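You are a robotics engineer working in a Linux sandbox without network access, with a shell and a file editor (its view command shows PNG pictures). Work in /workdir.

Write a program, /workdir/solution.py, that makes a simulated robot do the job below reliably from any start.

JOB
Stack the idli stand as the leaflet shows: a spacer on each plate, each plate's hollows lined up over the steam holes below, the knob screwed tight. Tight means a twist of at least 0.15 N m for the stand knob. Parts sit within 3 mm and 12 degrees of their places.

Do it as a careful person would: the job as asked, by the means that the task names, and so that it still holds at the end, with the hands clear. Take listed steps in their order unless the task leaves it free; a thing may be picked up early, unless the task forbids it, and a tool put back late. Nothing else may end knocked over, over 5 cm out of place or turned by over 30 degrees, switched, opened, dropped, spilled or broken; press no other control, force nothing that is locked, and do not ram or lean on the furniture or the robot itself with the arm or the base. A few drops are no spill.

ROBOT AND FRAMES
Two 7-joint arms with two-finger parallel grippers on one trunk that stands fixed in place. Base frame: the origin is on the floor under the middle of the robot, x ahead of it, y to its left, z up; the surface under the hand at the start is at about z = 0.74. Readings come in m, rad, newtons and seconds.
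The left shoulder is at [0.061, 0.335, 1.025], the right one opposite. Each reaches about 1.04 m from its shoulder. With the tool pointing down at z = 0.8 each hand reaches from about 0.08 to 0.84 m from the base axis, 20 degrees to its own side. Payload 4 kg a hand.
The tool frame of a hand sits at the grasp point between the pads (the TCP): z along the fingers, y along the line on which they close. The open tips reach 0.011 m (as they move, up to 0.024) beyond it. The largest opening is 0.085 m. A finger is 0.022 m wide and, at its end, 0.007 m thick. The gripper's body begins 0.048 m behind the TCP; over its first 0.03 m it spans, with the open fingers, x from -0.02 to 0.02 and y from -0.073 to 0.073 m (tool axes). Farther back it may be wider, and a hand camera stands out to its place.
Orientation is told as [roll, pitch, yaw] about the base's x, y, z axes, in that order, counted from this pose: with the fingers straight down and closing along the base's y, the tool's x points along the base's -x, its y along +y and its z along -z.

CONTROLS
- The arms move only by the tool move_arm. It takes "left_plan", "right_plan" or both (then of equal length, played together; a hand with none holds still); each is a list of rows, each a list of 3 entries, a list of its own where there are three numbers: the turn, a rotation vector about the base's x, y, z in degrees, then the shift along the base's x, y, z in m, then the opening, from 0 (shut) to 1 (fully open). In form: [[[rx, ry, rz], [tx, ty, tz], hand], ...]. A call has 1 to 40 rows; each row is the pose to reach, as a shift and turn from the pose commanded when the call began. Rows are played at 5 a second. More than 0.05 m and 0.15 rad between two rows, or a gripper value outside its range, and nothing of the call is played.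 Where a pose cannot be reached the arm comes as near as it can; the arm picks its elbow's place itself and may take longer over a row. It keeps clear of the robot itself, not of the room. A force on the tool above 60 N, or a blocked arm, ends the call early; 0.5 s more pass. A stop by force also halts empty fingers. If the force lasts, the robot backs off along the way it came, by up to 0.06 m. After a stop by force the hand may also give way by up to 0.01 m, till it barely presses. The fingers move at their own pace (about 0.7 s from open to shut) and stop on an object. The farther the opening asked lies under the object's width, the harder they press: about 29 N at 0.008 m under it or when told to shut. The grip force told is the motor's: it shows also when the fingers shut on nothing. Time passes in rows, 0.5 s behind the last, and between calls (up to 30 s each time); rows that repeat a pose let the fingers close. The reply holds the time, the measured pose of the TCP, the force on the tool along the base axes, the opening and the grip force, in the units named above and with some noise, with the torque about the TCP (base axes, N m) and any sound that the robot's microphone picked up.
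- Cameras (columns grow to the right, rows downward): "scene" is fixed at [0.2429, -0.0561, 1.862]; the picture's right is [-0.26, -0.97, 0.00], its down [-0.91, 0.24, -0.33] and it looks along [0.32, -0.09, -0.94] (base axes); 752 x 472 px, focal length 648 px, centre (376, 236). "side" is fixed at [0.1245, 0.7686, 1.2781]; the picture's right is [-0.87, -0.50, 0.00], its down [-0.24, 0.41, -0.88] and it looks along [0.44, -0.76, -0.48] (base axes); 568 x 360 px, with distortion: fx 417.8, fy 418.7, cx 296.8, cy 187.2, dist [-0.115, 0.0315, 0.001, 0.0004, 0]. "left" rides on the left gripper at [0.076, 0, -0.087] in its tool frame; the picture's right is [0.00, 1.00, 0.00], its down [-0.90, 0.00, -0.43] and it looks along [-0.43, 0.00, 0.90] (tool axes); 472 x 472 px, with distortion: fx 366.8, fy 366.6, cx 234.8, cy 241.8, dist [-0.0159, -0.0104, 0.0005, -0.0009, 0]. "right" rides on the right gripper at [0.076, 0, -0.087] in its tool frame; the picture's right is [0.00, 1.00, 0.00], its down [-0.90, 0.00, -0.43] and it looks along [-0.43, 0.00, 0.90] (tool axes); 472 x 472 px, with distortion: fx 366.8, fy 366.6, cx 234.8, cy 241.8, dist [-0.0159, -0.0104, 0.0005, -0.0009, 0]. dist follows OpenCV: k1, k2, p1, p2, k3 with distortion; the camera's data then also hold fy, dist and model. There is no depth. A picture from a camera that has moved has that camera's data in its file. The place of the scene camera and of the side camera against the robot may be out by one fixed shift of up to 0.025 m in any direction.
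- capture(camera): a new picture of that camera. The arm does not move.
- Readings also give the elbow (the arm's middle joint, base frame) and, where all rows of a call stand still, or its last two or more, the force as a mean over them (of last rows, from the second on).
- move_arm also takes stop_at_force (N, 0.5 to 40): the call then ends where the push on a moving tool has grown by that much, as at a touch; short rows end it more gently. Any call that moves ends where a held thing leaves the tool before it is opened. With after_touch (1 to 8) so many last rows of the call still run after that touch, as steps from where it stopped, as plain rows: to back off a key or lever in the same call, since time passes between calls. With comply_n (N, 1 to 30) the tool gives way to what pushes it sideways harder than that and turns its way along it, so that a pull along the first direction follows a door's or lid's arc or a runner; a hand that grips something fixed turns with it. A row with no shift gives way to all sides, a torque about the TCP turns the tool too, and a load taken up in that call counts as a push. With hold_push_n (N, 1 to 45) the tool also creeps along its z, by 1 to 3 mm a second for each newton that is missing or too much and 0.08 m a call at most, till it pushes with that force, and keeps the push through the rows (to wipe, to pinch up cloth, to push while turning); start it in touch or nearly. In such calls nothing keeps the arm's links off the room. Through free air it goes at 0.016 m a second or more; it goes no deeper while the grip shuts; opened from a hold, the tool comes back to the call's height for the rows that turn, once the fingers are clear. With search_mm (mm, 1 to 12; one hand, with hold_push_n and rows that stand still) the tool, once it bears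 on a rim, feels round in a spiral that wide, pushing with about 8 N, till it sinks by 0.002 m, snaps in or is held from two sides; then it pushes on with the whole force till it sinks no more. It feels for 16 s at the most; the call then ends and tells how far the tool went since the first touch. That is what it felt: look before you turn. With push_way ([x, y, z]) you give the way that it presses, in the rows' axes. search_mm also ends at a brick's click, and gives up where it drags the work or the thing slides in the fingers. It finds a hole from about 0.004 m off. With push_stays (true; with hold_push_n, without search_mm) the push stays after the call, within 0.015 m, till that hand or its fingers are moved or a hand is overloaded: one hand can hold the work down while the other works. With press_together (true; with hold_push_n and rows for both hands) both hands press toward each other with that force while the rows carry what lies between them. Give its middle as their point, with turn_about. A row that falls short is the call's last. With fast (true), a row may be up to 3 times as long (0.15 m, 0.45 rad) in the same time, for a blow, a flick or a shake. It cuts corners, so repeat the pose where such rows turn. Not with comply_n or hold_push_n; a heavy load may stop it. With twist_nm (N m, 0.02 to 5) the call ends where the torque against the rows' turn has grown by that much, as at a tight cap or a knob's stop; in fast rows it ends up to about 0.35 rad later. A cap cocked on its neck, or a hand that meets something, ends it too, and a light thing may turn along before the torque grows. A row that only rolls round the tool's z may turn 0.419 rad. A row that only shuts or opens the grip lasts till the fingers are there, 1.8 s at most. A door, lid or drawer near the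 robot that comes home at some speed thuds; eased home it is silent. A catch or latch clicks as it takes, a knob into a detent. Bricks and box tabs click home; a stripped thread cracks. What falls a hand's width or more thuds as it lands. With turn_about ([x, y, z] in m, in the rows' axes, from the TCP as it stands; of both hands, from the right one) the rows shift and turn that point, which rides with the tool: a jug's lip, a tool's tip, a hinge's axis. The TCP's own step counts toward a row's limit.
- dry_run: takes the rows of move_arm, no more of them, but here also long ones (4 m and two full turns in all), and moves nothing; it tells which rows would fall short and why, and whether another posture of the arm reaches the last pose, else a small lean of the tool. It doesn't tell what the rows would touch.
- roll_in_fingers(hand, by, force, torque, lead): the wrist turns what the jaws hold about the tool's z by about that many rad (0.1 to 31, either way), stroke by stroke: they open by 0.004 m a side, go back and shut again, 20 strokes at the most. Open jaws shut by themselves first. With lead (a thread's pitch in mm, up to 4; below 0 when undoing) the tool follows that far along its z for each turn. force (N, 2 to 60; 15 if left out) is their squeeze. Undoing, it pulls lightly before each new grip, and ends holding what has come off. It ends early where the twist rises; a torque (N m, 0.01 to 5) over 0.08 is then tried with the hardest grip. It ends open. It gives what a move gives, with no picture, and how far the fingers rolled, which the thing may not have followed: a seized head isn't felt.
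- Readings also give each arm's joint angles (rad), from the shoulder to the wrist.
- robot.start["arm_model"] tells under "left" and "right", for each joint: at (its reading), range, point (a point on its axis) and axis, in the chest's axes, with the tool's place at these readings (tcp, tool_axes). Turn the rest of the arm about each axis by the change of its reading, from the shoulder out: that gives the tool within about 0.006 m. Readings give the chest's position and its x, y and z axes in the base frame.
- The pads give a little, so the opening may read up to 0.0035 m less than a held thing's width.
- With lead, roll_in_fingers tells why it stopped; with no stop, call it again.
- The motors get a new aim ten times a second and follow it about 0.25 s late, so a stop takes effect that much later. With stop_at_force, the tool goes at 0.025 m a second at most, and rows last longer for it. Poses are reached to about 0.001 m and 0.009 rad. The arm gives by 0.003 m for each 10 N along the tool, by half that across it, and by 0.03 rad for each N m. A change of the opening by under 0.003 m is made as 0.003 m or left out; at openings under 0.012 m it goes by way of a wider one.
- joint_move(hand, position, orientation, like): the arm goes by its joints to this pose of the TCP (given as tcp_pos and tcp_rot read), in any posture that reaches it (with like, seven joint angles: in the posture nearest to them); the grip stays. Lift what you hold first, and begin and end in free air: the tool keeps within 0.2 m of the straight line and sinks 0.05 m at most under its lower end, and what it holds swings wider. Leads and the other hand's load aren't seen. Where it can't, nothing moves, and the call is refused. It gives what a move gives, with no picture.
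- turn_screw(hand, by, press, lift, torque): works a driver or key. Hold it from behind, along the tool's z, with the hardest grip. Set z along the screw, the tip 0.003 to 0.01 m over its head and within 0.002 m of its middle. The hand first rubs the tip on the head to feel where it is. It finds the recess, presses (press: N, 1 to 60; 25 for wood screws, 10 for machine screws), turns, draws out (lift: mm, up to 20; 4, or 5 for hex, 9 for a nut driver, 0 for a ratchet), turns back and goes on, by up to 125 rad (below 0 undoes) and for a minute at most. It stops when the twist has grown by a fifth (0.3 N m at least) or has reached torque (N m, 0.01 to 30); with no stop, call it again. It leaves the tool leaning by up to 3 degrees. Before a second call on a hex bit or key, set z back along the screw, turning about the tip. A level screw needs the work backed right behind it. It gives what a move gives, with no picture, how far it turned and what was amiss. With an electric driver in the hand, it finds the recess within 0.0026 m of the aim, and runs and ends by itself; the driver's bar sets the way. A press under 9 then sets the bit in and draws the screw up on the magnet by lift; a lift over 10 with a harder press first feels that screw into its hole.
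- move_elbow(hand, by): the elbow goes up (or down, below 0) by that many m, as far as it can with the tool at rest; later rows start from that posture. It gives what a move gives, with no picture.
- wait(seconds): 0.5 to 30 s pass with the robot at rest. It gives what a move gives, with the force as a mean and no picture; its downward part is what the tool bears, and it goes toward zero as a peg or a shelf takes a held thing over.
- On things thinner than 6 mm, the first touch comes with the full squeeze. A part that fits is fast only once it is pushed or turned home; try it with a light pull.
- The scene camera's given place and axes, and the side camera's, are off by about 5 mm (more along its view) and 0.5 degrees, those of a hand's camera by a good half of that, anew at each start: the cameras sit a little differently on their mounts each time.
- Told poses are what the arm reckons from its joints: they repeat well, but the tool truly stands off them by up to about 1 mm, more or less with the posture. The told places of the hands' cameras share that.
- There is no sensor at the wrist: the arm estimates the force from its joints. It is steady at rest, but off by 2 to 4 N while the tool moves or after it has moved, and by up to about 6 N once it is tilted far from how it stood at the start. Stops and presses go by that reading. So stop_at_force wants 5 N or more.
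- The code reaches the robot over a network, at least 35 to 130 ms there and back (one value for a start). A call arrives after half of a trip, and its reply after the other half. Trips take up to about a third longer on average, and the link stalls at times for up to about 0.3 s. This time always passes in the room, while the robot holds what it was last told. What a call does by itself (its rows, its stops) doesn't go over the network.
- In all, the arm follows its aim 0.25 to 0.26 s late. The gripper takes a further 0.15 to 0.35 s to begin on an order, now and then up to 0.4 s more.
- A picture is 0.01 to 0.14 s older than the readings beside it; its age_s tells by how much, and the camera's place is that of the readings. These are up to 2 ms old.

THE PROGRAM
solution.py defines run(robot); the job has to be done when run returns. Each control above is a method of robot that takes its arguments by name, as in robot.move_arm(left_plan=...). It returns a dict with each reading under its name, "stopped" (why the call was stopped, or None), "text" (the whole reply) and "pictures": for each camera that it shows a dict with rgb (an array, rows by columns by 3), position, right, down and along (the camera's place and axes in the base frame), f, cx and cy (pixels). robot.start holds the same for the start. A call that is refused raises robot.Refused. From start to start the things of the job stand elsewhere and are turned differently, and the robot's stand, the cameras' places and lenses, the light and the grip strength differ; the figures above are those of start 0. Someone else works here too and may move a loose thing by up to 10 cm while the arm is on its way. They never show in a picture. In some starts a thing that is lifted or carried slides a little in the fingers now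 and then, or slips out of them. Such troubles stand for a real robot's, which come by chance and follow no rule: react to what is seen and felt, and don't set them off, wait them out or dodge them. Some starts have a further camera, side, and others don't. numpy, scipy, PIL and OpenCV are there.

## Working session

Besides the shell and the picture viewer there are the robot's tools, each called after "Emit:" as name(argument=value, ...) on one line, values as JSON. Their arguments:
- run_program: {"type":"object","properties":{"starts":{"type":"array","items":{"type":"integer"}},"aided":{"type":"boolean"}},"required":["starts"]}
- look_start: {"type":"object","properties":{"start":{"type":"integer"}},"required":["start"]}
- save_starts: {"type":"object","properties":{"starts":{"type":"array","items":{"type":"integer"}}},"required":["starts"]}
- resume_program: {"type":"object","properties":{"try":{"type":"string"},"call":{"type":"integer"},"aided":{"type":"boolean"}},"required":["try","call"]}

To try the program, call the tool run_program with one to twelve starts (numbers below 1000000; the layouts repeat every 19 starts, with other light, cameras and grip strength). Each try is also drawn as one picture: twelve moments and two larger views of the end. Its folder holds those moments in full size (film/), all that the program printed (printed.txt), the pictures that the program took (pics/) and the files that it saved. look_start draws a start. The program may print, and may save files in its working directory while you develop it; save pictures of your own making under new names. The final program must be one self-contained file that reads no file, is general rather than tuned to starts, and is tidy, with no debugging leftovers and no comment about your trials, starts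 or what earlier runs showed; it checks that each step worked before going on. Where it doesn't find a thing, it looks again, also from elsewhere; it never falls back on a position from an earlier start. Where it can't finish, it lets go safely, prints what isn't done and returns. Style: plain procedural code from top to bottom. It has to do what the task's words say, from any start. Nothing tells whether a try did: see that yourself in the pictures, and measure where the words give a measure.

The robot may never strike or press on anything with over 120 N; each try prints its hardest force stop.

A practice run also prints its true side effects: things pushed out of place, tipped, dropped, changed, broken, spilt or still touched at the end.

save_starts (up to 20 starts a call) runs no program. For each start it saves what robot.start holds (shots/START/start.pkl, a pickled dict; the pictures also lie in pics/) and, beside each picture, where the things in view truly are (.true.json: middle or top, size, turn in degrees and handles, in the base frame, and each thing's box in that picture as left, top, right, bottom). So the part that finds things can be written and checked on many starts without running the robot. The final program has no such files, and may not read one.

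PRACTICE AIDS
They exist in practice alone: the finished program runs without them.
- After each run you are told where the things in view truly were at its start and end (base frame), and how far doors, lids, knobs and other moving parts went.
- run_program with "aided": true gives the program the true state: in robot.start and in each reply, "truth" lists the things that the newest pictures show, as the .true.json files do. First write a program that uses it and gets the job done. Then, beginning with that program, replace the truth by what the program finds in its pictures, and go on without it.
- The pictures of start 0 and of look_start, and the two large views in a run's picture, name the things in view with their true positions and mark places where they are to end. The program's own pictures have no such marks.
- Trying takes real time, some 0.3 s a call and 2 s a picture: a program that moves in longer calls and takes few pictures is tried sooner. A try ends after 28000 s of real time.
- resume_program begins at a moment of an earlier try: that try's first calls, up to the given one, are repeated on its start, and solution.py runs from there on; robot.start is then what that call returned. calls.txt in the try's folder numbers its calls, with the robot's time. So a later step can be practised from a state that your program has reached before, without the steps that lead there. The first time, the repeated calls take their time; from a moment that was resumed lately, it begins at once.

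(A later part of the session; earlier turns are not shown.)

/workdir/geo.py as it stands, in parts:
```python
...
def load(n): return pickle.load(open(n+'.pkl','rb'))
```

```bash
cd /workdir && for s in 108 111; do echo == $s; grep -v "\] step\|low leg\|\] see \|\] plan\|\] watch\|calibrated\|idle\|] stock" runs/027_start$s/printed.txt | cut -c1-120 | grep -v "picked spacer\|seat True" | head -64; done; grep -h Setback runs/027_*/printed.txt
```

```text
== 108
[50] table [-0.625  0.67   0.305  0.795] [ 0.1042 -0.0381 -0.0639] []
[125] stand (0.5801+0.0519j) 0.0 0 (-0.9-1.1j)
[135] picked plate 0.0001 0.0176 34.7 ((0.6-0.4j), -2.9, 'tilt', 0, 'yaw', 332)
[136] move fell short right [   0.581   -0.123    0.769 -255.      37.   ] [-0.0002 -0.0099  0.    ] ['stopped in row 5 
Setback: a part slipped out of the right hand.
[136] TRUTH [('base', [0.581, 0.053, 0.824], 87.0, 0), ('plate', [0.605, 0.27, 0.754], 112.0, 0), ('spacer', [0.368, 0.0
[168] table [-0.63   0.665  0.31   0.79 ] [ 0.1042 -0.0381 -0.0639] []
[185] stand (0.5802+0.0519j) 0.0 0 (-0.8-1.1j)
[195] picked plate 0.0005 0.0176 34.6 ((1.2+0.1j), -2.5, 'tilt', 0, 'yaw', 331)
[204] peck 0j 12.9 ((1.8-0.5j), -2.9, 'tilt', 0, 'yaw', 331)
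[219] stand (0.5797+0.0515j) 75.6 12 (-0.3-1.5j)
[223] stand (0.5799+0.0523j) 75.7 12 (-0.1-0.7j)
[243] peck 0j 13.0 ((0.5-0.6j), 5.2, 'tilt', 0, 'yaw', 264)
[260] stand (0.5803+0.053j) 75.4 12 (0.3+0j)
[270] picked plate 0.0003 0.0173 34.4 ((0.7-0.3j), -3.1, 'tilt', 0, 'yaw', 217)
[279] peck 0j 12.9 ((-0.2-0.6j), -2.9, 'tilt', 0, 'yaw', 216)
[292] stand (0.5809+0.0528j) 30.0 12 (0.9-0.2j)
[294] yaw off 0.4
[303] stand (0.581+0.0526j) 30.2 12 (1-0.4j)
[322] peck 0j 13.1 (0.4j, 5.3, 'tilt', 0, 'yaw', 316)
[342] yaw off 0.2
[344] stand (0.5811+0.0531j) 30.0 10 (0.1+0.1j)
[355] picked plate -0.0002 0.018 34.9 ((-1.1-0.2j), -2.3, 'tilt', 0, 'yaw', 273)
[365] peck 0j 13.1 ((-0.4-0.1j), -2.7, 'tilt', 0, 'yaw', 276)
[377] stand (0.5816+0.0545j) 78.2 12 (0.6+0.5j)
[380] yaw off -3.2
[383] stand (0.5811+0.0543j) 78.2 12 (0.1+0.3j)
[403] peck 0j 13.2 ((-0.4-0.5j), 5.4, 'tilt', 0, 'yaw', 41)
[414] yaw off -3.2
[417] stand (0.5815+0.0539j) 78.4 11 (0.5-0.1j)
[428] picked plate 0.0005 0.018 34.9 ((0.3-1.4j), -3.0, 'tilt', 0, 'yaw', 199)
[439] peck 0j 13.1 ((0.7-0.2j), -4.7, 'tilt', 0, 'yaw', 202)
[448] stand (0.5818+0.0529j) 36.6 11 (0.8-1.1j)
[450] yaw off -3.2
[460] stand (0.5809+0.0536j) 36.4 12 (-0.1-0.4j)
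[480] peck 0j 12.8 ((1.7+0.2j), 5.0, 'tilt', 0, 'yaw', 162)
[497] yaw off -3.0
[499] stand (0.581+0.0527j) 36.4 11 -1.3j
[510] picked knob 0.0001 0.0317 33.6 ((0.1+0.2j), 7.3, 'tilt', 0, 'yaw', 318)
[518] peck 0j 1.7 ((0.8-0.3j), 7.0, 'tilt', 0, 'yaw', 318)
[523] peck (2.6+0j) 0.2 
[529] peck 0j 2.1 ((0.8-0.2j), 7.4, 'tilt', 0, 'yaw', 318)
[534] peck (1.3+2.3j) 0.2 
[540] peck (-1.3+2.3j) 0.9 
[546] peck (-2.6+0j) 5.0 
[551] strokes ('left', array([  0.581 ,   0.0527,   0.9118, 255.    ,   0.    ]), 270) 1.0156146409295255
[554] stand (0.582+0.0526j) 36.4 9 -1.4j
[600] free 270 [0.0, -0.7, 1.8] 0.09
[621] free 540 [-2.2, 2.6, 2.6] 0.04
[643] free 810 [2.1, -0.5, 3.8] 0.09
[665] free 1080 [0.2, 2.1, 3.6] 0.05
[687] free 1350 [-1.0, 0.8, 2.9] -0.17
[709] free 1620 [-4.1, 2.2, 6.1] 0.15
[731] free 1890 [-0.5, 2.2, 5.4] 0.01
[734] knob 1890 ([0.582, 0.053, 0.912], 107.0) ([0.582, 0.053], 70.0) rel 37.0 [58.0, 102.0, 151.0, -71.0]
[794] knob 2160.0 ([0.582, 0.053, 0.911], -163.0) ([0.582, 0.053], 70.0) rel 127.0 [58.0, 102.0, 150.0, -72.0]
[828] knob 2242.5 ([0.584, 0.052, 0.911], 115.0) ([0.584, 0.052], 65.0) rel 50.0 [52.0, 96.0, 144.0, -78.0]
Done: the stand is stacked, the knob took 0.29 N m.
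== 111
[51] table [-0.67   0.67   0.265  0.715] [ 0.1067 -0.044  -0.0622] []
[129] stand (0.4452+0.0033j) 0.0 0 (0.2+1.3j)
[140] picked plate 0.0001 0.018 42.0 ((0.8+0.3j), -2.4, 'tilt', 0, 'yaw', 305)
[149] peck 0j 12.6 ((0.5+0.7j), -2.7, 'tilt', 0, 'yaw', 305)
[165] stand (0.4451+0.0036j) 4.2 11 (0.1+0.6j)
[177] stand (0.4444+0.0028j) 4.3 10 (-0.6-0.2j)
[197] peck 0j 13.1 ((0.1+0.4j), 5.7, 'tilt', 0, 'yaw', 269)
[221] stand (0.4442+0.0032j) 4.2 11 (-0.8+0.2j)
[231] picked plate -0.0 0.0172 41.7 (0.5j, -2.2, 'tilt', 0, 'yaw', 177)
[242] peck 0j 13.3 ((-1.5-0.7j), -11.1, 'tilt', 1, 'yaw', 180)
Setback: the plate did not come to rest at its height.
[248] TRUTH [('base', [0.445, 0.004, 0.824], 180.0, 0), ('plate', [0.445, 0.004, 0.802], 53.0, 0), ('spacer', [0.331, 0.
[293] table [-0.665  0.67   0.26   0.715] [ 0.1067 -0.044  -0.0622] []
[313] stand (0.4447+0.0054j) 4.2 12 (-0.3+0.4j)
[323] picked plate 0.0002 0.018 41.8 ((-0.2+0.2j), -2.3, 'tilt', 0, 'yaw', 195)
[333] peck 0j 12.9 ((0.2+0.2j), -2.5, 'tilt', 0, 'yaw', 191)
[346] stand (0.4448+0.0056j) 45.4 11 (-0.2+0.6j)
[349] yaw off 3.9
[353] stand (0.4455+0.0065j) 45.4 10 (0.5+1.5j)
[374] peck 0j 12.7 ((0.4+0.3j), -6.7, 'tilt', 3, 'yaw', 72)
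Setback: the spacer did not come to rest at its height.
[379] TRUTH [('base', [0.445, 0.005, 0.824], 180.0, 0), ('plate', [0.445, 0.006, 0.802], 46.0, 0), ('spacer', [0.331, 0.
[424] table [-0.665  0.67   0.26   0.715] [ 0.1067 -0.044  -0.0622] []
[439] yaw off 3.9
[443] stand (0.4455+0.0068j) 45.4 10 (0.5+0.8j)
[463] peck 0j 13.2 ((0.5+0.8j), 5.8, 'tilt', 0, 'yaw', 75)
[478] yaw off 3.9
[482] stand (0.4449+0.0057j) 45.3 11 (-0.1-0.3j)
[493] picked plate 0.0006 0.0176 41.0 ((0.4-0.7j), -2.1, 'tilt', 0, 'yaw', 258)
[503] peck 0j 13.1 ((0.7-0.2j), -2.3, 'tilt', 0, 'yaw', 256)
[515] stand (0.4448+0.0057j) 88.4 11 (-0.2-0.3j)
[519] yaw off 1.9
[522] stand (0.4447+0.0059j) 88.4 12 (-0.3-0.1j)
[541] peck 0j 13.3 ((-1.2+0.2j), 1.9, 'tilt', 4, 'yaw', 37)
[552] yaw off 1.9
[556] stand (0.4454+0.0068j) 88.4 10 (0.4+0.8j)
[567] picked plate -0.0001 0.018 41.9 ((0.6+0.8j), -2.5, 'tilt', 0, 'yaw', 340)
[578] peck 0j 12.9 ((0.1+0.8j), -2.5, 'tilt', 0, 'yaw', 341)
[587] stand (0.4453+0.0068j) 43.6 11 (0.3+0.8j)
[590] yaw off -0.1
[600] stand (0.4452+0.0061j) 43.5 12 (0.2+0.1j)
[617] peck 0j 0.1 ((1.3-0.2j), 5.7, 'tilt', 0, 'yaw', 203)
[623] peck (2.6+0j) -0.2 
[629] peck 0j 12.1 ((2-0.1j), 4.7, 'tilt', 0, 'yaw', 204)
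[646] yaw off -0.1
[654] stand (0.4461+0.0085j) 43.5 12 (0.1+2.5j)
[665] picked knob 0.0005 0.0316 39.8 ((1.8-0.3j), 7.1, 'tilt', 1, 'yaw', 2)
[673] peck 0j 1.2 ((1.8-0.8j), 6.8, 'tilt', 1, 'yaw', 2)
[678] peck (2.6+0j) -0.4 
[683] peck 0j 1.6 ((1.5-0.8j), 6.2, 'tilt', 0, 'yaw', 2)
[689] peck (1.3+2.3j) -0.6 
[694] peck (-1.3+2.3j) -0.6 
[699] peck (-2.6+0j) -0.5 
[705] peck (-1.3-2.3j) 4.1 
[716] strokes ('left', array([  0.4461,   0.0085,   0.9114, 225.    ,   0.    ]), 270) 1.027899909317684
[720] stand (0.4448+0.0065j) 43.3 12 (-0.2+0.5j)
[766] free 270 [2.1, -1.3, 5.9] 0.17
[788] free 540 [-2.5, 1.5, 5.4] 0.02
[812] free 810 [1.6, 1.2, 6.7] 0.14
[835] free 1080 [1.0, 0.0, 5.2] -0.01
[857] free 1350 [0.2, 0.2, 4.9] 0.12
[880] free 1620 [-0.5, 0.8, 6.9] 0.07
[902] free 1890 [1.0, 1.4, 4.5] -0.01
[905] knob 1890 ([0.445, 0.006, 0.912], -131.0) ([0.445, 0.006], 179.0) rel 50.0 [94.0, 45.0, 88.0, 133.0]
Setback: a part slipped out of the right hand.
Setback: the stand is no longer where it was.
Setback: the plate did not come to rest at its height.
Setback: the spacer did not come to rest at its height.
```

```bash
cd /workdir && cat > t_yaws.py <<'EOF'
import pickle,sys
for run in sys.argv[1:]:
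    L=pickle.load(open(f'runs/{run}/log.pkl','rb')); last=None; print('==',run)
    for e in L:
        t=e['truth']; t=t['things'] if isinstance(t,dict) else t
        b=[x for x in t if x['name']=='idli stand base']
        if not b: continue
        on=sorted([x for x in t if x['name']=='idli plate' and abs(x['centre'][0]-b[0]['centre'][0])+abs(x['centre'][1]-b[0]['centre'][1])<0.01 and x['centre'][2]<0.87],key=lambda x:x['centre'][2])
        cur=(b[0]['yaw'],[x['yaw'] for x in on])
        if cur!=last: print(round(e['reading']['clock']),e['tag'],e['stacked'],cur,end=' | ')
        last=cur
    print()
EOF
python t_yaws.py 027_start108 027_start111
```

```text
== 027_start108
32 scan 0 (87.0, []) | 219 measure_stand 1 (87.0, [75.0]) | 292 measure_stand 3 (87.0, [75.0, 120.0]) | 377 measure_stand 5 (87.0, [75.0, 120.0, 168.0]) | 448 measure_stand 7 (87.0, [75.0, 120.0, 168.0, -54.0]) | 744 stack_yaw 9 (70.0, [58.0, 102.0, 151.0, -71.0]) | 787 stack_yaw 9 (70.0, [58.0, 102.0, 150.0, -71.0]) | 788 stack_yaw 9 (70.0, [58.0, 102.0, 150.0, -72.0]) | 816 stack_yaw 9 (70.0, [57.0, 102.0, 150.0, -73.0]) | 817 stack_yaw 9 (70.0, [57.0, 101.0, 149.0, -73.0]) | 820 stack_yaw 9 (69.0, [56.0, 100.0, 148.0, -74.0]) | 821 stack_yaw 9 (68.0, [55.0, 100.0, 147.0, -75.0]) | 822 stack_yaw 9 (68.0, [55.0, 99.0, 147.0, -76.0]) | 823 stack_yaw 9 (65.0, [53.0, 97.0, 144.0, -78.0]) | 
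== 027_start111
32 scan 0 (180.0, []) | 165 measure_stand 1 (180.0, [95.0]) | 346 measure_stand 3 (180.0, [95.0, 46.0]) | 515 measure_stand 5 (180.0, [95.0, 46.0, 89.0]) | 587 measure_stand 7 (180.0, [95.0, 46.0, 89.0, 134.0]) | 916 stack_yaw 9 (179.0, [94.0, 45.0, 88.0, 133.0]) | 963 stack_yaw 9 (179.0, [94.0, 45.0, 88.0, 132.0]) | 964 stack_yaw 9 (179.0, [94.0, 44.0, 87.0, 132.0]) | 982 stack_yaw 9 (179.0, [94.0, 44.0, 87.0, 131.0]) | 988 stack_yaw 9 (179.0, [93.0, 44.0, 87.0, 131.0]) | 991 stack_yaw 9 (178.0, [93.0, 44.0, 87.0, 131.0]) | 993 stack_yaw 9 (178.0, [93.0, 44.0, 86.0, 131.0]) | 997 stack_yaw 9 (178.0, [93.0, 43.0, 86.0, 130.0]) | 998 stack_yaw 9 (173.0, [88.0, 38.0, 81.0, 125.0]) | 
```

```bash
cd /workdir && cat src/x_line.py mkx.sh; awk '$0 ~ /(54[5-9]|55[0-9])\.[0-9]/' runs/027_start108/calls.txt | cut -c1-150 | head -20
```

```text
def restore(robot, **w):
    note(robot.start)
    world.update({"table": 0.74, "calibrated": True, "stacked": 0, "turned": 0, "held": None, "lost at": None, "tried": [], "things": [], "ends": (-0.68, 0.68), "leaflet": 0.85})
    world.update(w)
    for hand in SIDE:
        aim[hand] = {"pose": np.array([0, 0, 0, SIDE[hand] * 200, 0.]), "width": reading[hand + "_width"]}; take_aim(hand)
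def run(robot):
    mount.update({'left': np.array([ 5.22380228e-03,  1.58781397e-03, -4.17158312e-03,  9.82383241e-05, -2.60432453e-03,  3.75274660e-03]), 'right': np.array([ 0.00029818, -0.00164752,  0.00111675,  0.00029966, -0.00164089, -0.00071859])})
    restore(robot, table=0.7393941, stand=0.6617+0.0505j, stacked=3, colour=np.array([0.05515511, -0.0180082, -0.03782932]))
    print(reading.keys(), aim)
    def st(hand, tag):
        note(robot.capture(camera=hand)); debug(tag, np.round(measured_pose(hand), 4), reading[hand + "_width"], reading[hand + "_ft_force"], [(t["centre"], t["yaw"], t["tilt"]) for t in truths("plate") if abs(t["centre"][1] - 0.05) < 0.02])
    for turn in (-4.4, -8, 6):
        hand, g = grip_on_rod(robot, 2, turn); st(hand, "gripped")
        pose = aim[hand]["pose"]
        go(robot, hand, shifted(pose, dz=0.003), swing=0.06); st(hand, "lifted")
        go(robot, hand, shifted(pose, dz=0.003, turn=turn), swing=0.06); st(hand, "turned")
        go(robot, hand, shifted(pose, turn=turn), swing=0.06); st(hand, "lowered")
        set_fingers(robot, hand, 0.034); st(hand, "opened")
        let_go(robot, hand, "plate"); st(hand, "left")
        rest(robot, hand)
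#!/bin/bash
cd /workdir; cat src/a_head.py src/dbg.py src/b_motion.py src/c_seeing.py src/d_steps.py src/e_strays.py src/f_job.py "$@" > solution.py; python -m py_compile solution.py
301 545.7 s move_arm
302 547.2 s move_arm
303 549.0 s move_arm
304 551.4 s move_arm
305 554.5 s move_arm
306 554.5 s capture
307 556.2 s move_arm
308 557.7 s move_arm
309 559.3 s move_arm
```

```bash
cd /workdir && ls && wc -l src/*.py && cat src/a_head.py src/b_motion.py
```

```text
__pycache__
build.py
cal.pkl
ed.py
est.py
geo.py
lg.py
lib0.py
lib1.py
mkx.sh
pics
runs
shots
show.sh
solution.py
src
src_ctx3
src_ctx4
src_ctx5
start0
t_blob.py
t_close.py
t_coarse.py
t_dbg.py
t_est.py
t_est2.py
t_fit.py
t_fit2.py
t_fk.py
t_groups.py
t_holes.py
t_kin.py
t_knob.py
t_leaf.py
t_odd.py
t_odd2.py
t_plan.py
t_reg.py
t_rest.py
t_right.py
t_right2.py
t_see.py
t_wall.py
t_yaws.py
v
   89 src/a_head.py
  298 src/b_motion.py
  210 src/c_seeing.py
  506 src/d_steps.py
   19 src/dbg.py
  227 src/e_strays.py
   62 src/f_job.py
  151 src/x_aided.py
   64 src/x_drop.py
   34 src/x_knob.py
   21 src/x_line.py
   17 src/x_peck.py
   28 src/x_press.py
    3 src/z_cfg.py
    4 src/z_dbg.py
   25 src/z_drop.py
 1758 total
"""Stack the idli stand: four plates with a spacer on each, every plate turned 45 degrees
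from the one below, and the knob screwed tight on top.

The hands lean while they hold a part, so that the rod passes beside the gripper and the
part can be guided all the way down.  A hand pose is [x, y, z, yaw, lean]: the place of the
fingertips' lowest point in metres, then two angles in degrees.  A spot on the table is the
complex number x + iy.
"""
import itertools

import cv2
import numpy as np
from scipy import ndimage
from scipy.optimize import least_squares
from scipy.spatial.transform import Rotation

# ---------------------------------------------------------------- the parts (metres)

KINDS = ["plate", "spacer", "knob"]
ORDER = ["plate", "spacer"] * 4 + ["knob"]
RADIUS = {"plate": 0.0925, "spacer": 0.0085, "knob": 0.016, "base": 0.062, "leaflet": 0.0}
HEIGHT = {"plate": 0.028, "spacer": 0.016, "knob": 0.031, "rod": 0.168}
GRIP_WIDTH = {"plate": 0.018, "spacer": 0.017, "knob": 0.032, "rod": 0.008}
GRIP_DEPTH = {"plate": 0.011, "spacer": 0.013, "knob": 0.022, "rod": 0.01}
BELLY = {"plate": 0.012, "spacer": 0.0, "knob": 0.0}    # how far a part hangs below its bore
DECK = 0.0144           # height of a plate's steam holes over its lowest point
COLLAR = 0.028          # height of the face that the first plate rests on
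LEVEL = 0.016           # what a plate or a spacer adds to the stack
ROD_TOP = HEIGHT["rod"]
ROD_RADIUS = 0.004
KNOB_LEAD_IN = 0.005    # how far the knob slips over the rod before its thread takes
THREAD_PITCH = 0.00125
RUN_DOWN = 1890         # degrees that the knob turns before it nears the stack
FINE_TURN = 7.5         # degrees that it is turned at a time from there on
TIGHT = 0.15            # N m
STEAM_HOLES = np.array([radius * np.exp(1j * np.radians(45 + 90 * quarter + aside))
                        for quarter in range(4) for radius, aside in ((0.0621, 0), (0.0766, -6.01), (0.0766, 6.01))])
# Height and radius of the outline that a round thing shows from above.
OUTLINE = {"spacer": (0.016, 0.0085), "knob": (0.0275, 0.0152), "base": (0.003, 0.062)}
# The shape of a part, measured along its axis from its waist, where it is gripped: the waist's height,
# its cylinders (lower end, upper end, radius) and the mouths of its bore.
WAIST = {"plate": 0.021, "spacer": 0.008, "knob": 0.022}
CYLINDERS = {"plate": [(-0.0065, -0.003, 0.0925), (-0.006, 0.007, 0.009)], "spacer": [(-0.008, 0.008, 0.0085)],
             "knob": [(-0.0057, 0.0057, 0.0155), (-0.022, -0.009, 0.0085)]}
MOUTHS = {"plate": [0.007], "spacer": [-0.008, 0.008], "knob": [-0.022]}
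BORE_RADIUS = 0.0047
LIKENESS = {"plate": 0.45, "spacer": 0.45, "knob": 0.38}    # share of its edges by which a part is known for sure
TIPPING = {"plate": 60, "spacer": 30, "knob": 18}           # tilt in degrees from which a part rights itself

# ---------------------------------------------------------------- the robot

SIDE = {"left": 1, "right": -1}
OTHER = {"left": "right", "right": "left"}
DOWN = np.diag([-1.0, 1.0, -1.0])
POSTURE = [0.0, 0.35, 0.0, 1.6, -0.4, 1.35, -1.2]
CAMERA = np.array([0.076, 0.0, -0.087])
SIGHT = np.array([-0.43, 0.0, 0.903])
FULL_OPENING = 0.085
PLAY = 0.016            # the fingers open this much wider than the part
SQUEEZE = 0.012         # and are told to shut this much narrower
TRAVEL = 0.2            # height of the fingertips at which the hand and its load clear the rod
LEANS = (0, 15, 25, 31, 37)
ATTEMPTS = 10           # at one step, before the job is given up
SEARCHES = 4            # in vain for a missing part, before the job is given up
# Balls (x, y, z, radius in the tool frame) that cover the hand and the wrist, fingers left out.
HAND_BALLS = np.array([
    [0, 0.052, -0.058, 0.022], [0, -0.052, -0.058, 0.022], [0, 0.018, -0.07, 0.026], [0, -0.018, -0.07, 0.026],
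    [-0.038, 0, -0.097, 0.021], [0.078, 0, -0.098, 0.024], [0.06, 0.025, -0.152, 0.028], [0.06, -0.025, -0.152, 0.028],
    [0, 0, -0.12, 0.043], [0, 0, -0.18, 0.047], [0, 0, -0.245, 0.05], [0, 0, -0.31, 0.06]])
# The same for one finger, with y counted from its pad.
FINGER_BALLS = np.array([
    [0.007, 0.004, 0.019, 0.005], [-0.007, 0.004, 0.019, 0.005], [0.005, 0.007, 0.008, 0.008],
    [-0.005, 0.007, 0.008, 0.008], [0, 0.008, -0.006, 0.013], [0, 0.014, -0.026, 0.02]])
GRID = np.arange(0.15, 1.1, 0.005)[None] + 1j * np.arange(-1, 1, 0.005)[:, None]    # spots by which the table is mapped

reading = {}    # the newest readings
aim = {}        # per hand: the commanded pose, TCP and opening
mount = {}      # per hand: how its camera really sits, as a shift and a turn
world = {}      # what is known of the table and the things on it


class Setback(Exception):
    """A step did not turn out as expected."""


def expect(condition, otherwise):
    if not condition:
        raise Setback(otherwise)


# ---------------------------------------------------------------- moving

def note(reply):
    reading.update({key: value for key, value in reply.items() if key != "pictures"})
    return reply


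def frame_of(pose):
    """TCP position and tool axes for a pose or an array of poses."""
    pose = np.asarray(pose, float)
    axes = Rotation.from_euler("yz", np.stack([-pose[..., 4], pose[..., 3]], -1), degrees=True).as_matrix() @ DOWN
    corner = 0.010 * np.clip(pose[..., 4] / 20, -1, 1)
    return pose[..., :3] - axes[..., 0] * corner[..., None] - axes[..., 2] * 0.0235, axes


def tool_frame(hand):
    axes = Rotation.from_euler("xyz", reading[hand + "_tcp_rot"]).as_matrix() @ DOWN
    return np.array(reading[hand + "_tcp_pos"]), axes


def measured_pose(hand):
    tcp, axes = tool_frame(hand)
    yaw = np.degrees(np.arctan2(-axes[0, 1], axes[1, 1]))
    yaw += 360 * np.round((aim[hand]["pose"][3] - yaw) / 360)
    pose = np.array([0, 0, 0, yaw, np.degrees(np.arctan2(-axes[2, 0], -axes[2, 2]))])
    pose[:3] = tcp - frame_of(pose)[0]
    return pose


def take_aim(hand):
    """Count the following moves from where the hand really is."""
    tcp, axes = tool_frame(hand)
    aim[hand].update(pose=measured_pose(hand), tcp=tcp, axes=axes)


def move(robot, hand, *poses, width=None, pace=0.045, swing=0.135, pressing=False, **options):
    """Go through the poses in straight legs, by pace (m) and swing (rad) a row.  Returns whether
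    the last one was reached; a pressing hand is not expected to get there."""
    if width is not None:
        aim[hand]["width"] = width
    opening = float(np.clip(aim[hand]["width"] / FULL_OPENING, 0, 1))
    steps, last = [], aim[hand]["pose"]
    for pose in np.array(poses, float):
        turn = np.radians(np.hypot(*(pose - last)[3:]))
        rows = int(np.ceil(max((np.linalg.norm((pose - last)[:3]) + 0.03 * turn) / pace, turn / swing, 1)))
        speed = np.ones(rows) if options else np.r_[0.5, np.ones(rows - 1), 0.5]
        if not np.allclose(pose, last):
            steps += list(last + (pose - last) * (np.cumsum(speed) / speed.sum())[:, None])
        last = pose
    for chunk in np.array_split(np.array(steps + [last]), len(steps) // 22 + 1):
        tcps, axes = frame_of(chunk)
        turns = Rotation.from_matrix(axes @ aim[hand]["axes"].T).as_rotvec(degrees=True)
        plan = [[turn.tolist(), shift.tolist(), opening] for turn, shift in zip(turns, tcps - aim[hand]["tcp"])]
        reply = note(robot.move_arm(**{hand + "_plan": plan}, **options))
        tcp, reached = tool_frame(hand)
        askew = Rotation.from_matrix(reached @ axes[-1].T)
        if reply["stopped"] or not pressing and (np.linalg.norm(tcp - tcps[-1]) > 0.006 or askew.magnitude() > 0.035):
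            debug("move fell short", hand, np.round(chunk[-1], 3), np.round(tcp - tcps[-1], 4), extra_lines(reply)) if "changed by as much" not in reply["text"] else 0  # DEBUG
            aim[hand].update(pose=chunk[-1], tcp=tcps[-1], axes=axes[-1])
            if reply["stopped"] or "out of reach" in reply["text"]:
                take_aim(hand)
            expect("left the tool" not in reply["text"], f"a part slipped out of the {hand} hand")
            return False
        share = 0 if pressing or options else 0.25
        aim[hand].update(pose=chunk[-1], tcp=tcps[-1] + share * (tcp - tcps[-1]),
                         axes=Rotation.from_rotvec(share * askew.as_rotvec()).as_matrix() @ axes[-1])
    return True


def go(robot, hand, *poses, **options):
    expect(move(robot, hand, *poses, **options), f"the {hand} hand was stopped on its way")


def set_fingers(robot, hand, width):
    aim[hand]["width"] = width
    row = [[0, 0, 0], [0, 0, 0], float(np.clip(width / FULL_OPENING, 0, 1))]
    note(robot.move_arm(**{hand + "_plan": [row] * 3}))


def shifted(pose, by=0j, dz=0.0, turn=0.0):
    return np.asarray(pose, float) + [by.real, by.imag, dz, turn, 0]


def spot_of(poses):
    return poses[..., 0] + 1j * poses[..., 1]


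def heading(yaw):
    return np.exp(1j * np.radians(yaw))


def aloft(pose):
    """The pose raised to where the hand and what it holds clear the rod."""
    pose = np.array(pose, float)
    pose[..., 2] = np.maximum(pose[..., 2], world["table"] + TRAVEL)
    return pose


def transit(start, goal):
    """Legs that lead an empty hand over all things to the goal, upright for a long turn."""
    start, goal = np.broadcast_arrays(start, goal)
    legs = np.stack([aloft(start) + (aloft(goal) - aloft(start)) * share for share in (0, 0.2, 0.8, 1)] + [goal], -2)
    legs[..., 1:3, 4] *= np.clip(1.5 - np.abs(goal - start)[..., 3:4] / 120, 0, 1)
    return legs


def travel(robot, hand, goal, width=FULL_OPENING):
    legs = transit(aim[hand]["pose"], goal)
    go(robot, hand, *legs[[0, 3, 4] if abs(legs[0, 3] - legs[3, 3]) <= 60 else slice(None)], width=width)


def go_home(robot, hand):
    """Bring the empty hand high to its own side, with the arm in its usual posture."""
    home = np.array([0.46, SIDE[hand] * 0.38, world["table"] + 0.34, SIDE[hand] * 270, 0])
    start = aloft(aim[hand]["pose"])
    move(robot, hand, start)
    move(robot, hand, [np.clip(start[0], 0.42, 0.55), start[1], home[2] - 0.03, start[3], 0])
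    tcp, axes = frame_of(home)
    angles = Rotation.from_matrix(axes @ DOWN).as_euler("xyz")
    note(robot.joint_move(hand=hand, position=tcp.tolist(), orientation=angles.tolist(), like=POSTURE))
    aim[hand]["pose"] = home
    take_aim(hand)


# ---------------------------------------------------------------- planning

def arm_chain(hand, joints):
    """Joint points, joint axes, TCP and tool axes for an array of postures."""
    model = reading["arm_model"][hand]
    turn = np.tile(np.array(reading["chest axes"]).T, (len(joints), 1, 1))
    origin = np.tile(reading["chest position"], (len(joints), 1))
    points, axes = [], []
    for k in range(7):
        points.append(turn @ model["point"][k] + origin)
        axes.append(turn @ model["axis"][k])
        step = Rotation.from_rotvec(axes[k] * (joints[:, k] - model["at"][k])[:, None]).as_matrix()
        turn = step @ turn
        origin = np.einsum("nij,nj->ni", step, origin - points[k]) + points[k]
    return np.stack(points, 1), np.stack(axes, 1), turn @ model["tcp"] + origin, turn @ np.array(model["tool_axes"]).T


def hand_balls(poses, width):
    """Middles (n, m, 3) and radii (m) of the balls that cover the hand at each pose."""
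    finger = FINGER_BALLS + [0, width / 2, 0, 0]
    balls = np.vstack([HAND_BALLS, finger, finger * [1, -1, 1, 1]])
    tcp, axes = frame_of(poses)
    return tcp[:, None] + balls[:, :3] @ axes.transpose(0, 2, 1), balls[:, 3]


def room_gap(middles, radii):
    """Least distance of each set of balls from the leaflet's slope and from the table's ends."""
    height = middles[..., 2] - world["table"]
    slope = np.maximum(0.88 * (world["leaflet"] + 0.5 * height - middles[..., 0]), height - 0.27)
    ends = np.minimum(middles[..., 1] - world["ends"][0], world["ends"][1] - middles[..., 1]) + 0.12
    return (np.minimum(slope, ends) - radii).min(-1)


def stack_height():
    """Height over the table of the face that the next part is to rest on."""
    return COLLAR + LEVEL * world["stacked"]


def top_deck(stacked):
    """Height of the uppermost plate's steam holes when that many parts are on the stand."""
    return COLLAR - BELLY["plate"] + DECK + 2 * LEVEL * min((stacked - 1) // 2, 3)


def posts(without, stacked):
    """Everything on the table as upright cylinders: spot, radius, height."""
    rows = [(world["stand"], ROD_RADIUS, ROD_TOP), (world["stand"], RADIUS["base"], 0.012)]
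    if stacked:
        rows.append((world["stand"], RADIUS["plate"], top_deck(stacked) + 0.007))
    for thing in world["things"]:
        if thing is not without and thing["kind"] == "plate":
            rows += [(thing["at"], RADIUS["plate"], DECK + 0.007), (thing["at"], 0.009, HEIGHT["plate"])]
        elif thing is not without:
            rows.append((thing["at"], RADIUS[thing["kind"]] + 0.001, HEIGHT[thing["kind"]]))
    return rows


def clearance(poses, width, without=None, stacked=None, dipping=False):
    """Least distance between the things around and the hand, as it comes down to each pose.
    Dipping fingers may reach into a plate."""
    middles, radii = hand_balls(np.concatenate([shifted(poses, dz=dz) for dz in (0, 0.02, 0.04, 0.07, 0.1, 0.14)]), width)
    gap = room_gap(middles, radii)
    for spot, radius, height in posts(without, world["stacked"] if stacked is None else stacked):
        beside = np.maximum(np.abs(spot_of(middles) - spot) - radius, 0)
        above = np.maximum(middles[..., 2] - world["table"] - height, 0)
        counted = len(HAND_BALLS) if dipping and radius == RADIUS["plate"] else None
        gap = np.minimum(gap, (np.hypot(beside, above) - radii)[:, :counted].min(-1))
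    return gap.reshape(-1, len(poses)).min(0)


def route_costs(hand, goals, *further):
    """Follow a model of the arm to each goal and on through the further poses.  Smooth routes
    well inside the joints' ranges cost little; those that the arm cannot follow cost infinity."""
    low, high = np.array(reading["arm_model"][hand]["range"]).T
    joints = np.tile(reading[hand + "_joint angles"], (len(goals), 1))
    other_tcp, other_axes = tool_frame(OTHER[hand])
    other = other_tcp + np.outer([0, -0.1, -0.2, -0.3], other_axes[:, 2])
    last = np.tile(aim[hand]["pose"], (len(goals), 1))
    cost, strain = np.zeros(len(goals)), np.zeros(len(goals))
    for leg in [*transit(last, goals).transpose(1, 0, 2), *further]:
        parts = int(np.ceil(max(np.linalg.norm((leg - last)[:, :3], axis=1).max() / 0.04,
                                np.abs(leg - last)[:, 3:].max() / 10, 1)))
        for share in np.r_[np.arange(1, parts + 1) / parts, 1]:
            poses = last + (leg - last) * share
            goal, goal_axes = frame_of(poses)
            points, axes, tcp, tool = arm_chain(hand, joints)
            error = np.c_[goal - tcp, Rotation.from_matrix(goal_axes @ tool.transpose(0, 2, 1)).as_rotvec()]
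            jacobian = np.concatenate([np.cross(axes, tcp[:, None] - points), axes], 2)
            normal = jacobian.transpose(0, 2, 1) @ jacobian + 1e-4 * np.eye(6)
            change = (jacobian @ np.linalg.solve(normal, error[..., None]))[..., 0]
            joints = joints + change
            cost += 0.03 * np.abs(change).sum(1)
            middles, radii = hand_balls(poses, 0.03)
            apart = np.linalg.norm(middles[:, :len(HAND_BALLS), None] - other, axis=-1).min((1, 2))
            slack = np.minimum.reduce([
                (np.minimum(joints - low, high - joints) / [0.5, 0.5, 0.5, 0.25, 0.5, 0.3, 0.5]).min(1) - 0.1,
                (joints[:, 3] - 0.35) / 0.5,
                (np.abs(joints[:, 5]) - 0.2) / 0.4,
                (points[:, 3, 2] - world["table"] - 0.3) / 0.2,
                room_gap(points[:, 3:4], 0.06) / 0.05,
                room_gap(middles, radii) / 0.02,
                (np.abs(spot_of(middles)) - radii - 0.1).min(1) / 0.05,
                (apart - 0.14) / 0.06])
            strain = np.maximum(strain, 1 - slack)
        last = leg
    return np.where(strain < 1, cost + 3 * strain ** 2, np.inf)


def yaws_of(hand, step=15):
    return SIDE[hand] * np.arange(-45, 346, step)


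def sight_poses(hand, spot, height, distances, leans):
    """Poses from which the hand's camera looks at a point."""
    poses = np.array([[0, 0, 0, yaw, lean] for yaw in yaws_of(hand) for lean in leans], float)
    tcp, axes = frame_of(poses)
    target = [spot.real, spot.imag, world["table"] + height]
    return np.concatenate([np.c_[target - axes @ (SIGHT * distance + CAMERA) - tcp, poses[:, 3:]] for distance in distances])


def travel_to_best(robot, hand, poses, dislike=0.0):
    costs = route_costs(hand, poses) + dislike + np.where(clearance(poses, FULL_OPENING) > 0.02, 0, np.inf)
    expect(np.isfinite(costs.min()), f"the {hand} hand finds no place to look from")
    travel(robot, hand, poses[costs.argmin()])


def rest(robot, hand):
    """Take the hand off to its own side, with the stand in view of its camera."""
    poses = sight_poses(hand, world["stand"], 0.05, (0.5, 0.56), (20, 27, 34))
    poses = poses[(SIDE[hand] * (poses[:, 1] - world["stand"].imag) > 0.25) & (poses[:, 2] > world["table"] + TRAVEL)]
    travel_to_best(robot, hand, poses, poses[:, 4] / 100)


def grip_poses(kind, spot, foot, yaws, lean):
    """Poses that hold a part whose lowest point is at that height over the table."""
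    height = world["table"] + foot + HEIGHT[kind] - GRIP_DEPTH[kind]
    return np.array([[spot.real, spot.imag, height, yaw, lean] for yaw in yaws])


def ways_to_pick(hand, things, leans, stacked=None, margin=0.004):
    """The free and reachable grips on the things, easiest first: (thing, pose, cost of its tightness)."""
    ways = []
    for thing, lean in itertools.product(things, leans):
        poses = grip_poses(thing["kind"], thing["at"], 0, yaws_of(hand), lean)
        gaps = clearance(poses, GRIP_WIDTH[thing["kind"]] + PLAY, thing, stacked)
        dislike = 1.5 * np.clip(1 - gaps / 0.02, 0, 1) + 2 * abs(thing["at"] - world["stand"]) + lean / 200
        ways += [(thing, pose, cost) for pose, gap, cost in zip(poses, gaps, dislike) if gap > margin]
    if not ways:
        return []
    costs = route_costs(hand, np.array([way[1] for way in ways])) + [way[2] for way in ways]
    return [ways[k] for k in np.argsort(costs)[:60] if np.isfinite(costs[k])]


def plan_carry(things, goal, foot, leans=LEANS, wanted_yaw=None):
    """The easiest way to take one of the things to the goal: (hand, thing, pick pose, place pose), or None."""
    kind = things[0]["kind"]
    width = GRIP_WIDTH[kind] + PLAY
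    leans = [lean for lean in leans
             if clearance(grip_poses(kind, goal, foot, yaws_of("left"), lean), width, things[0]).max() > 0.005]
    best, best_cost = None, np.inf
    for hand in SIDE:
        options = []
        for thing, pick, cost in ways_to_pick(hand, things, leans):
            turns = np.arange(-90, 91, 30) if wanted_yaw is None else (wanted_yaw - thing["yaw"]) % 90 + np.arange(-180, 91, 90)
            places = grip_poses(kind, goal, foot, pick[3] + turns, pick[4])
            options += [(thing, pick, place, cost) for place in places[clearance(places, width, thing) > 0.005]]
        if options:
            picks, places, dislike = (np.array([option[k] for option in options]) for k in (1, 2, 3))
            costs = route_costs(hand, picks, aloft(picks), aloft(places), places) + dislike
            if costs.min() < best_cost:
                best, best_cost = (hand, *options[costs.argmin()][:3]), costs.min()
    debug("plan", kind, round(best_cost, 2), best and (best[0], best[2], best[3]))  # DEBUG
    return best
```

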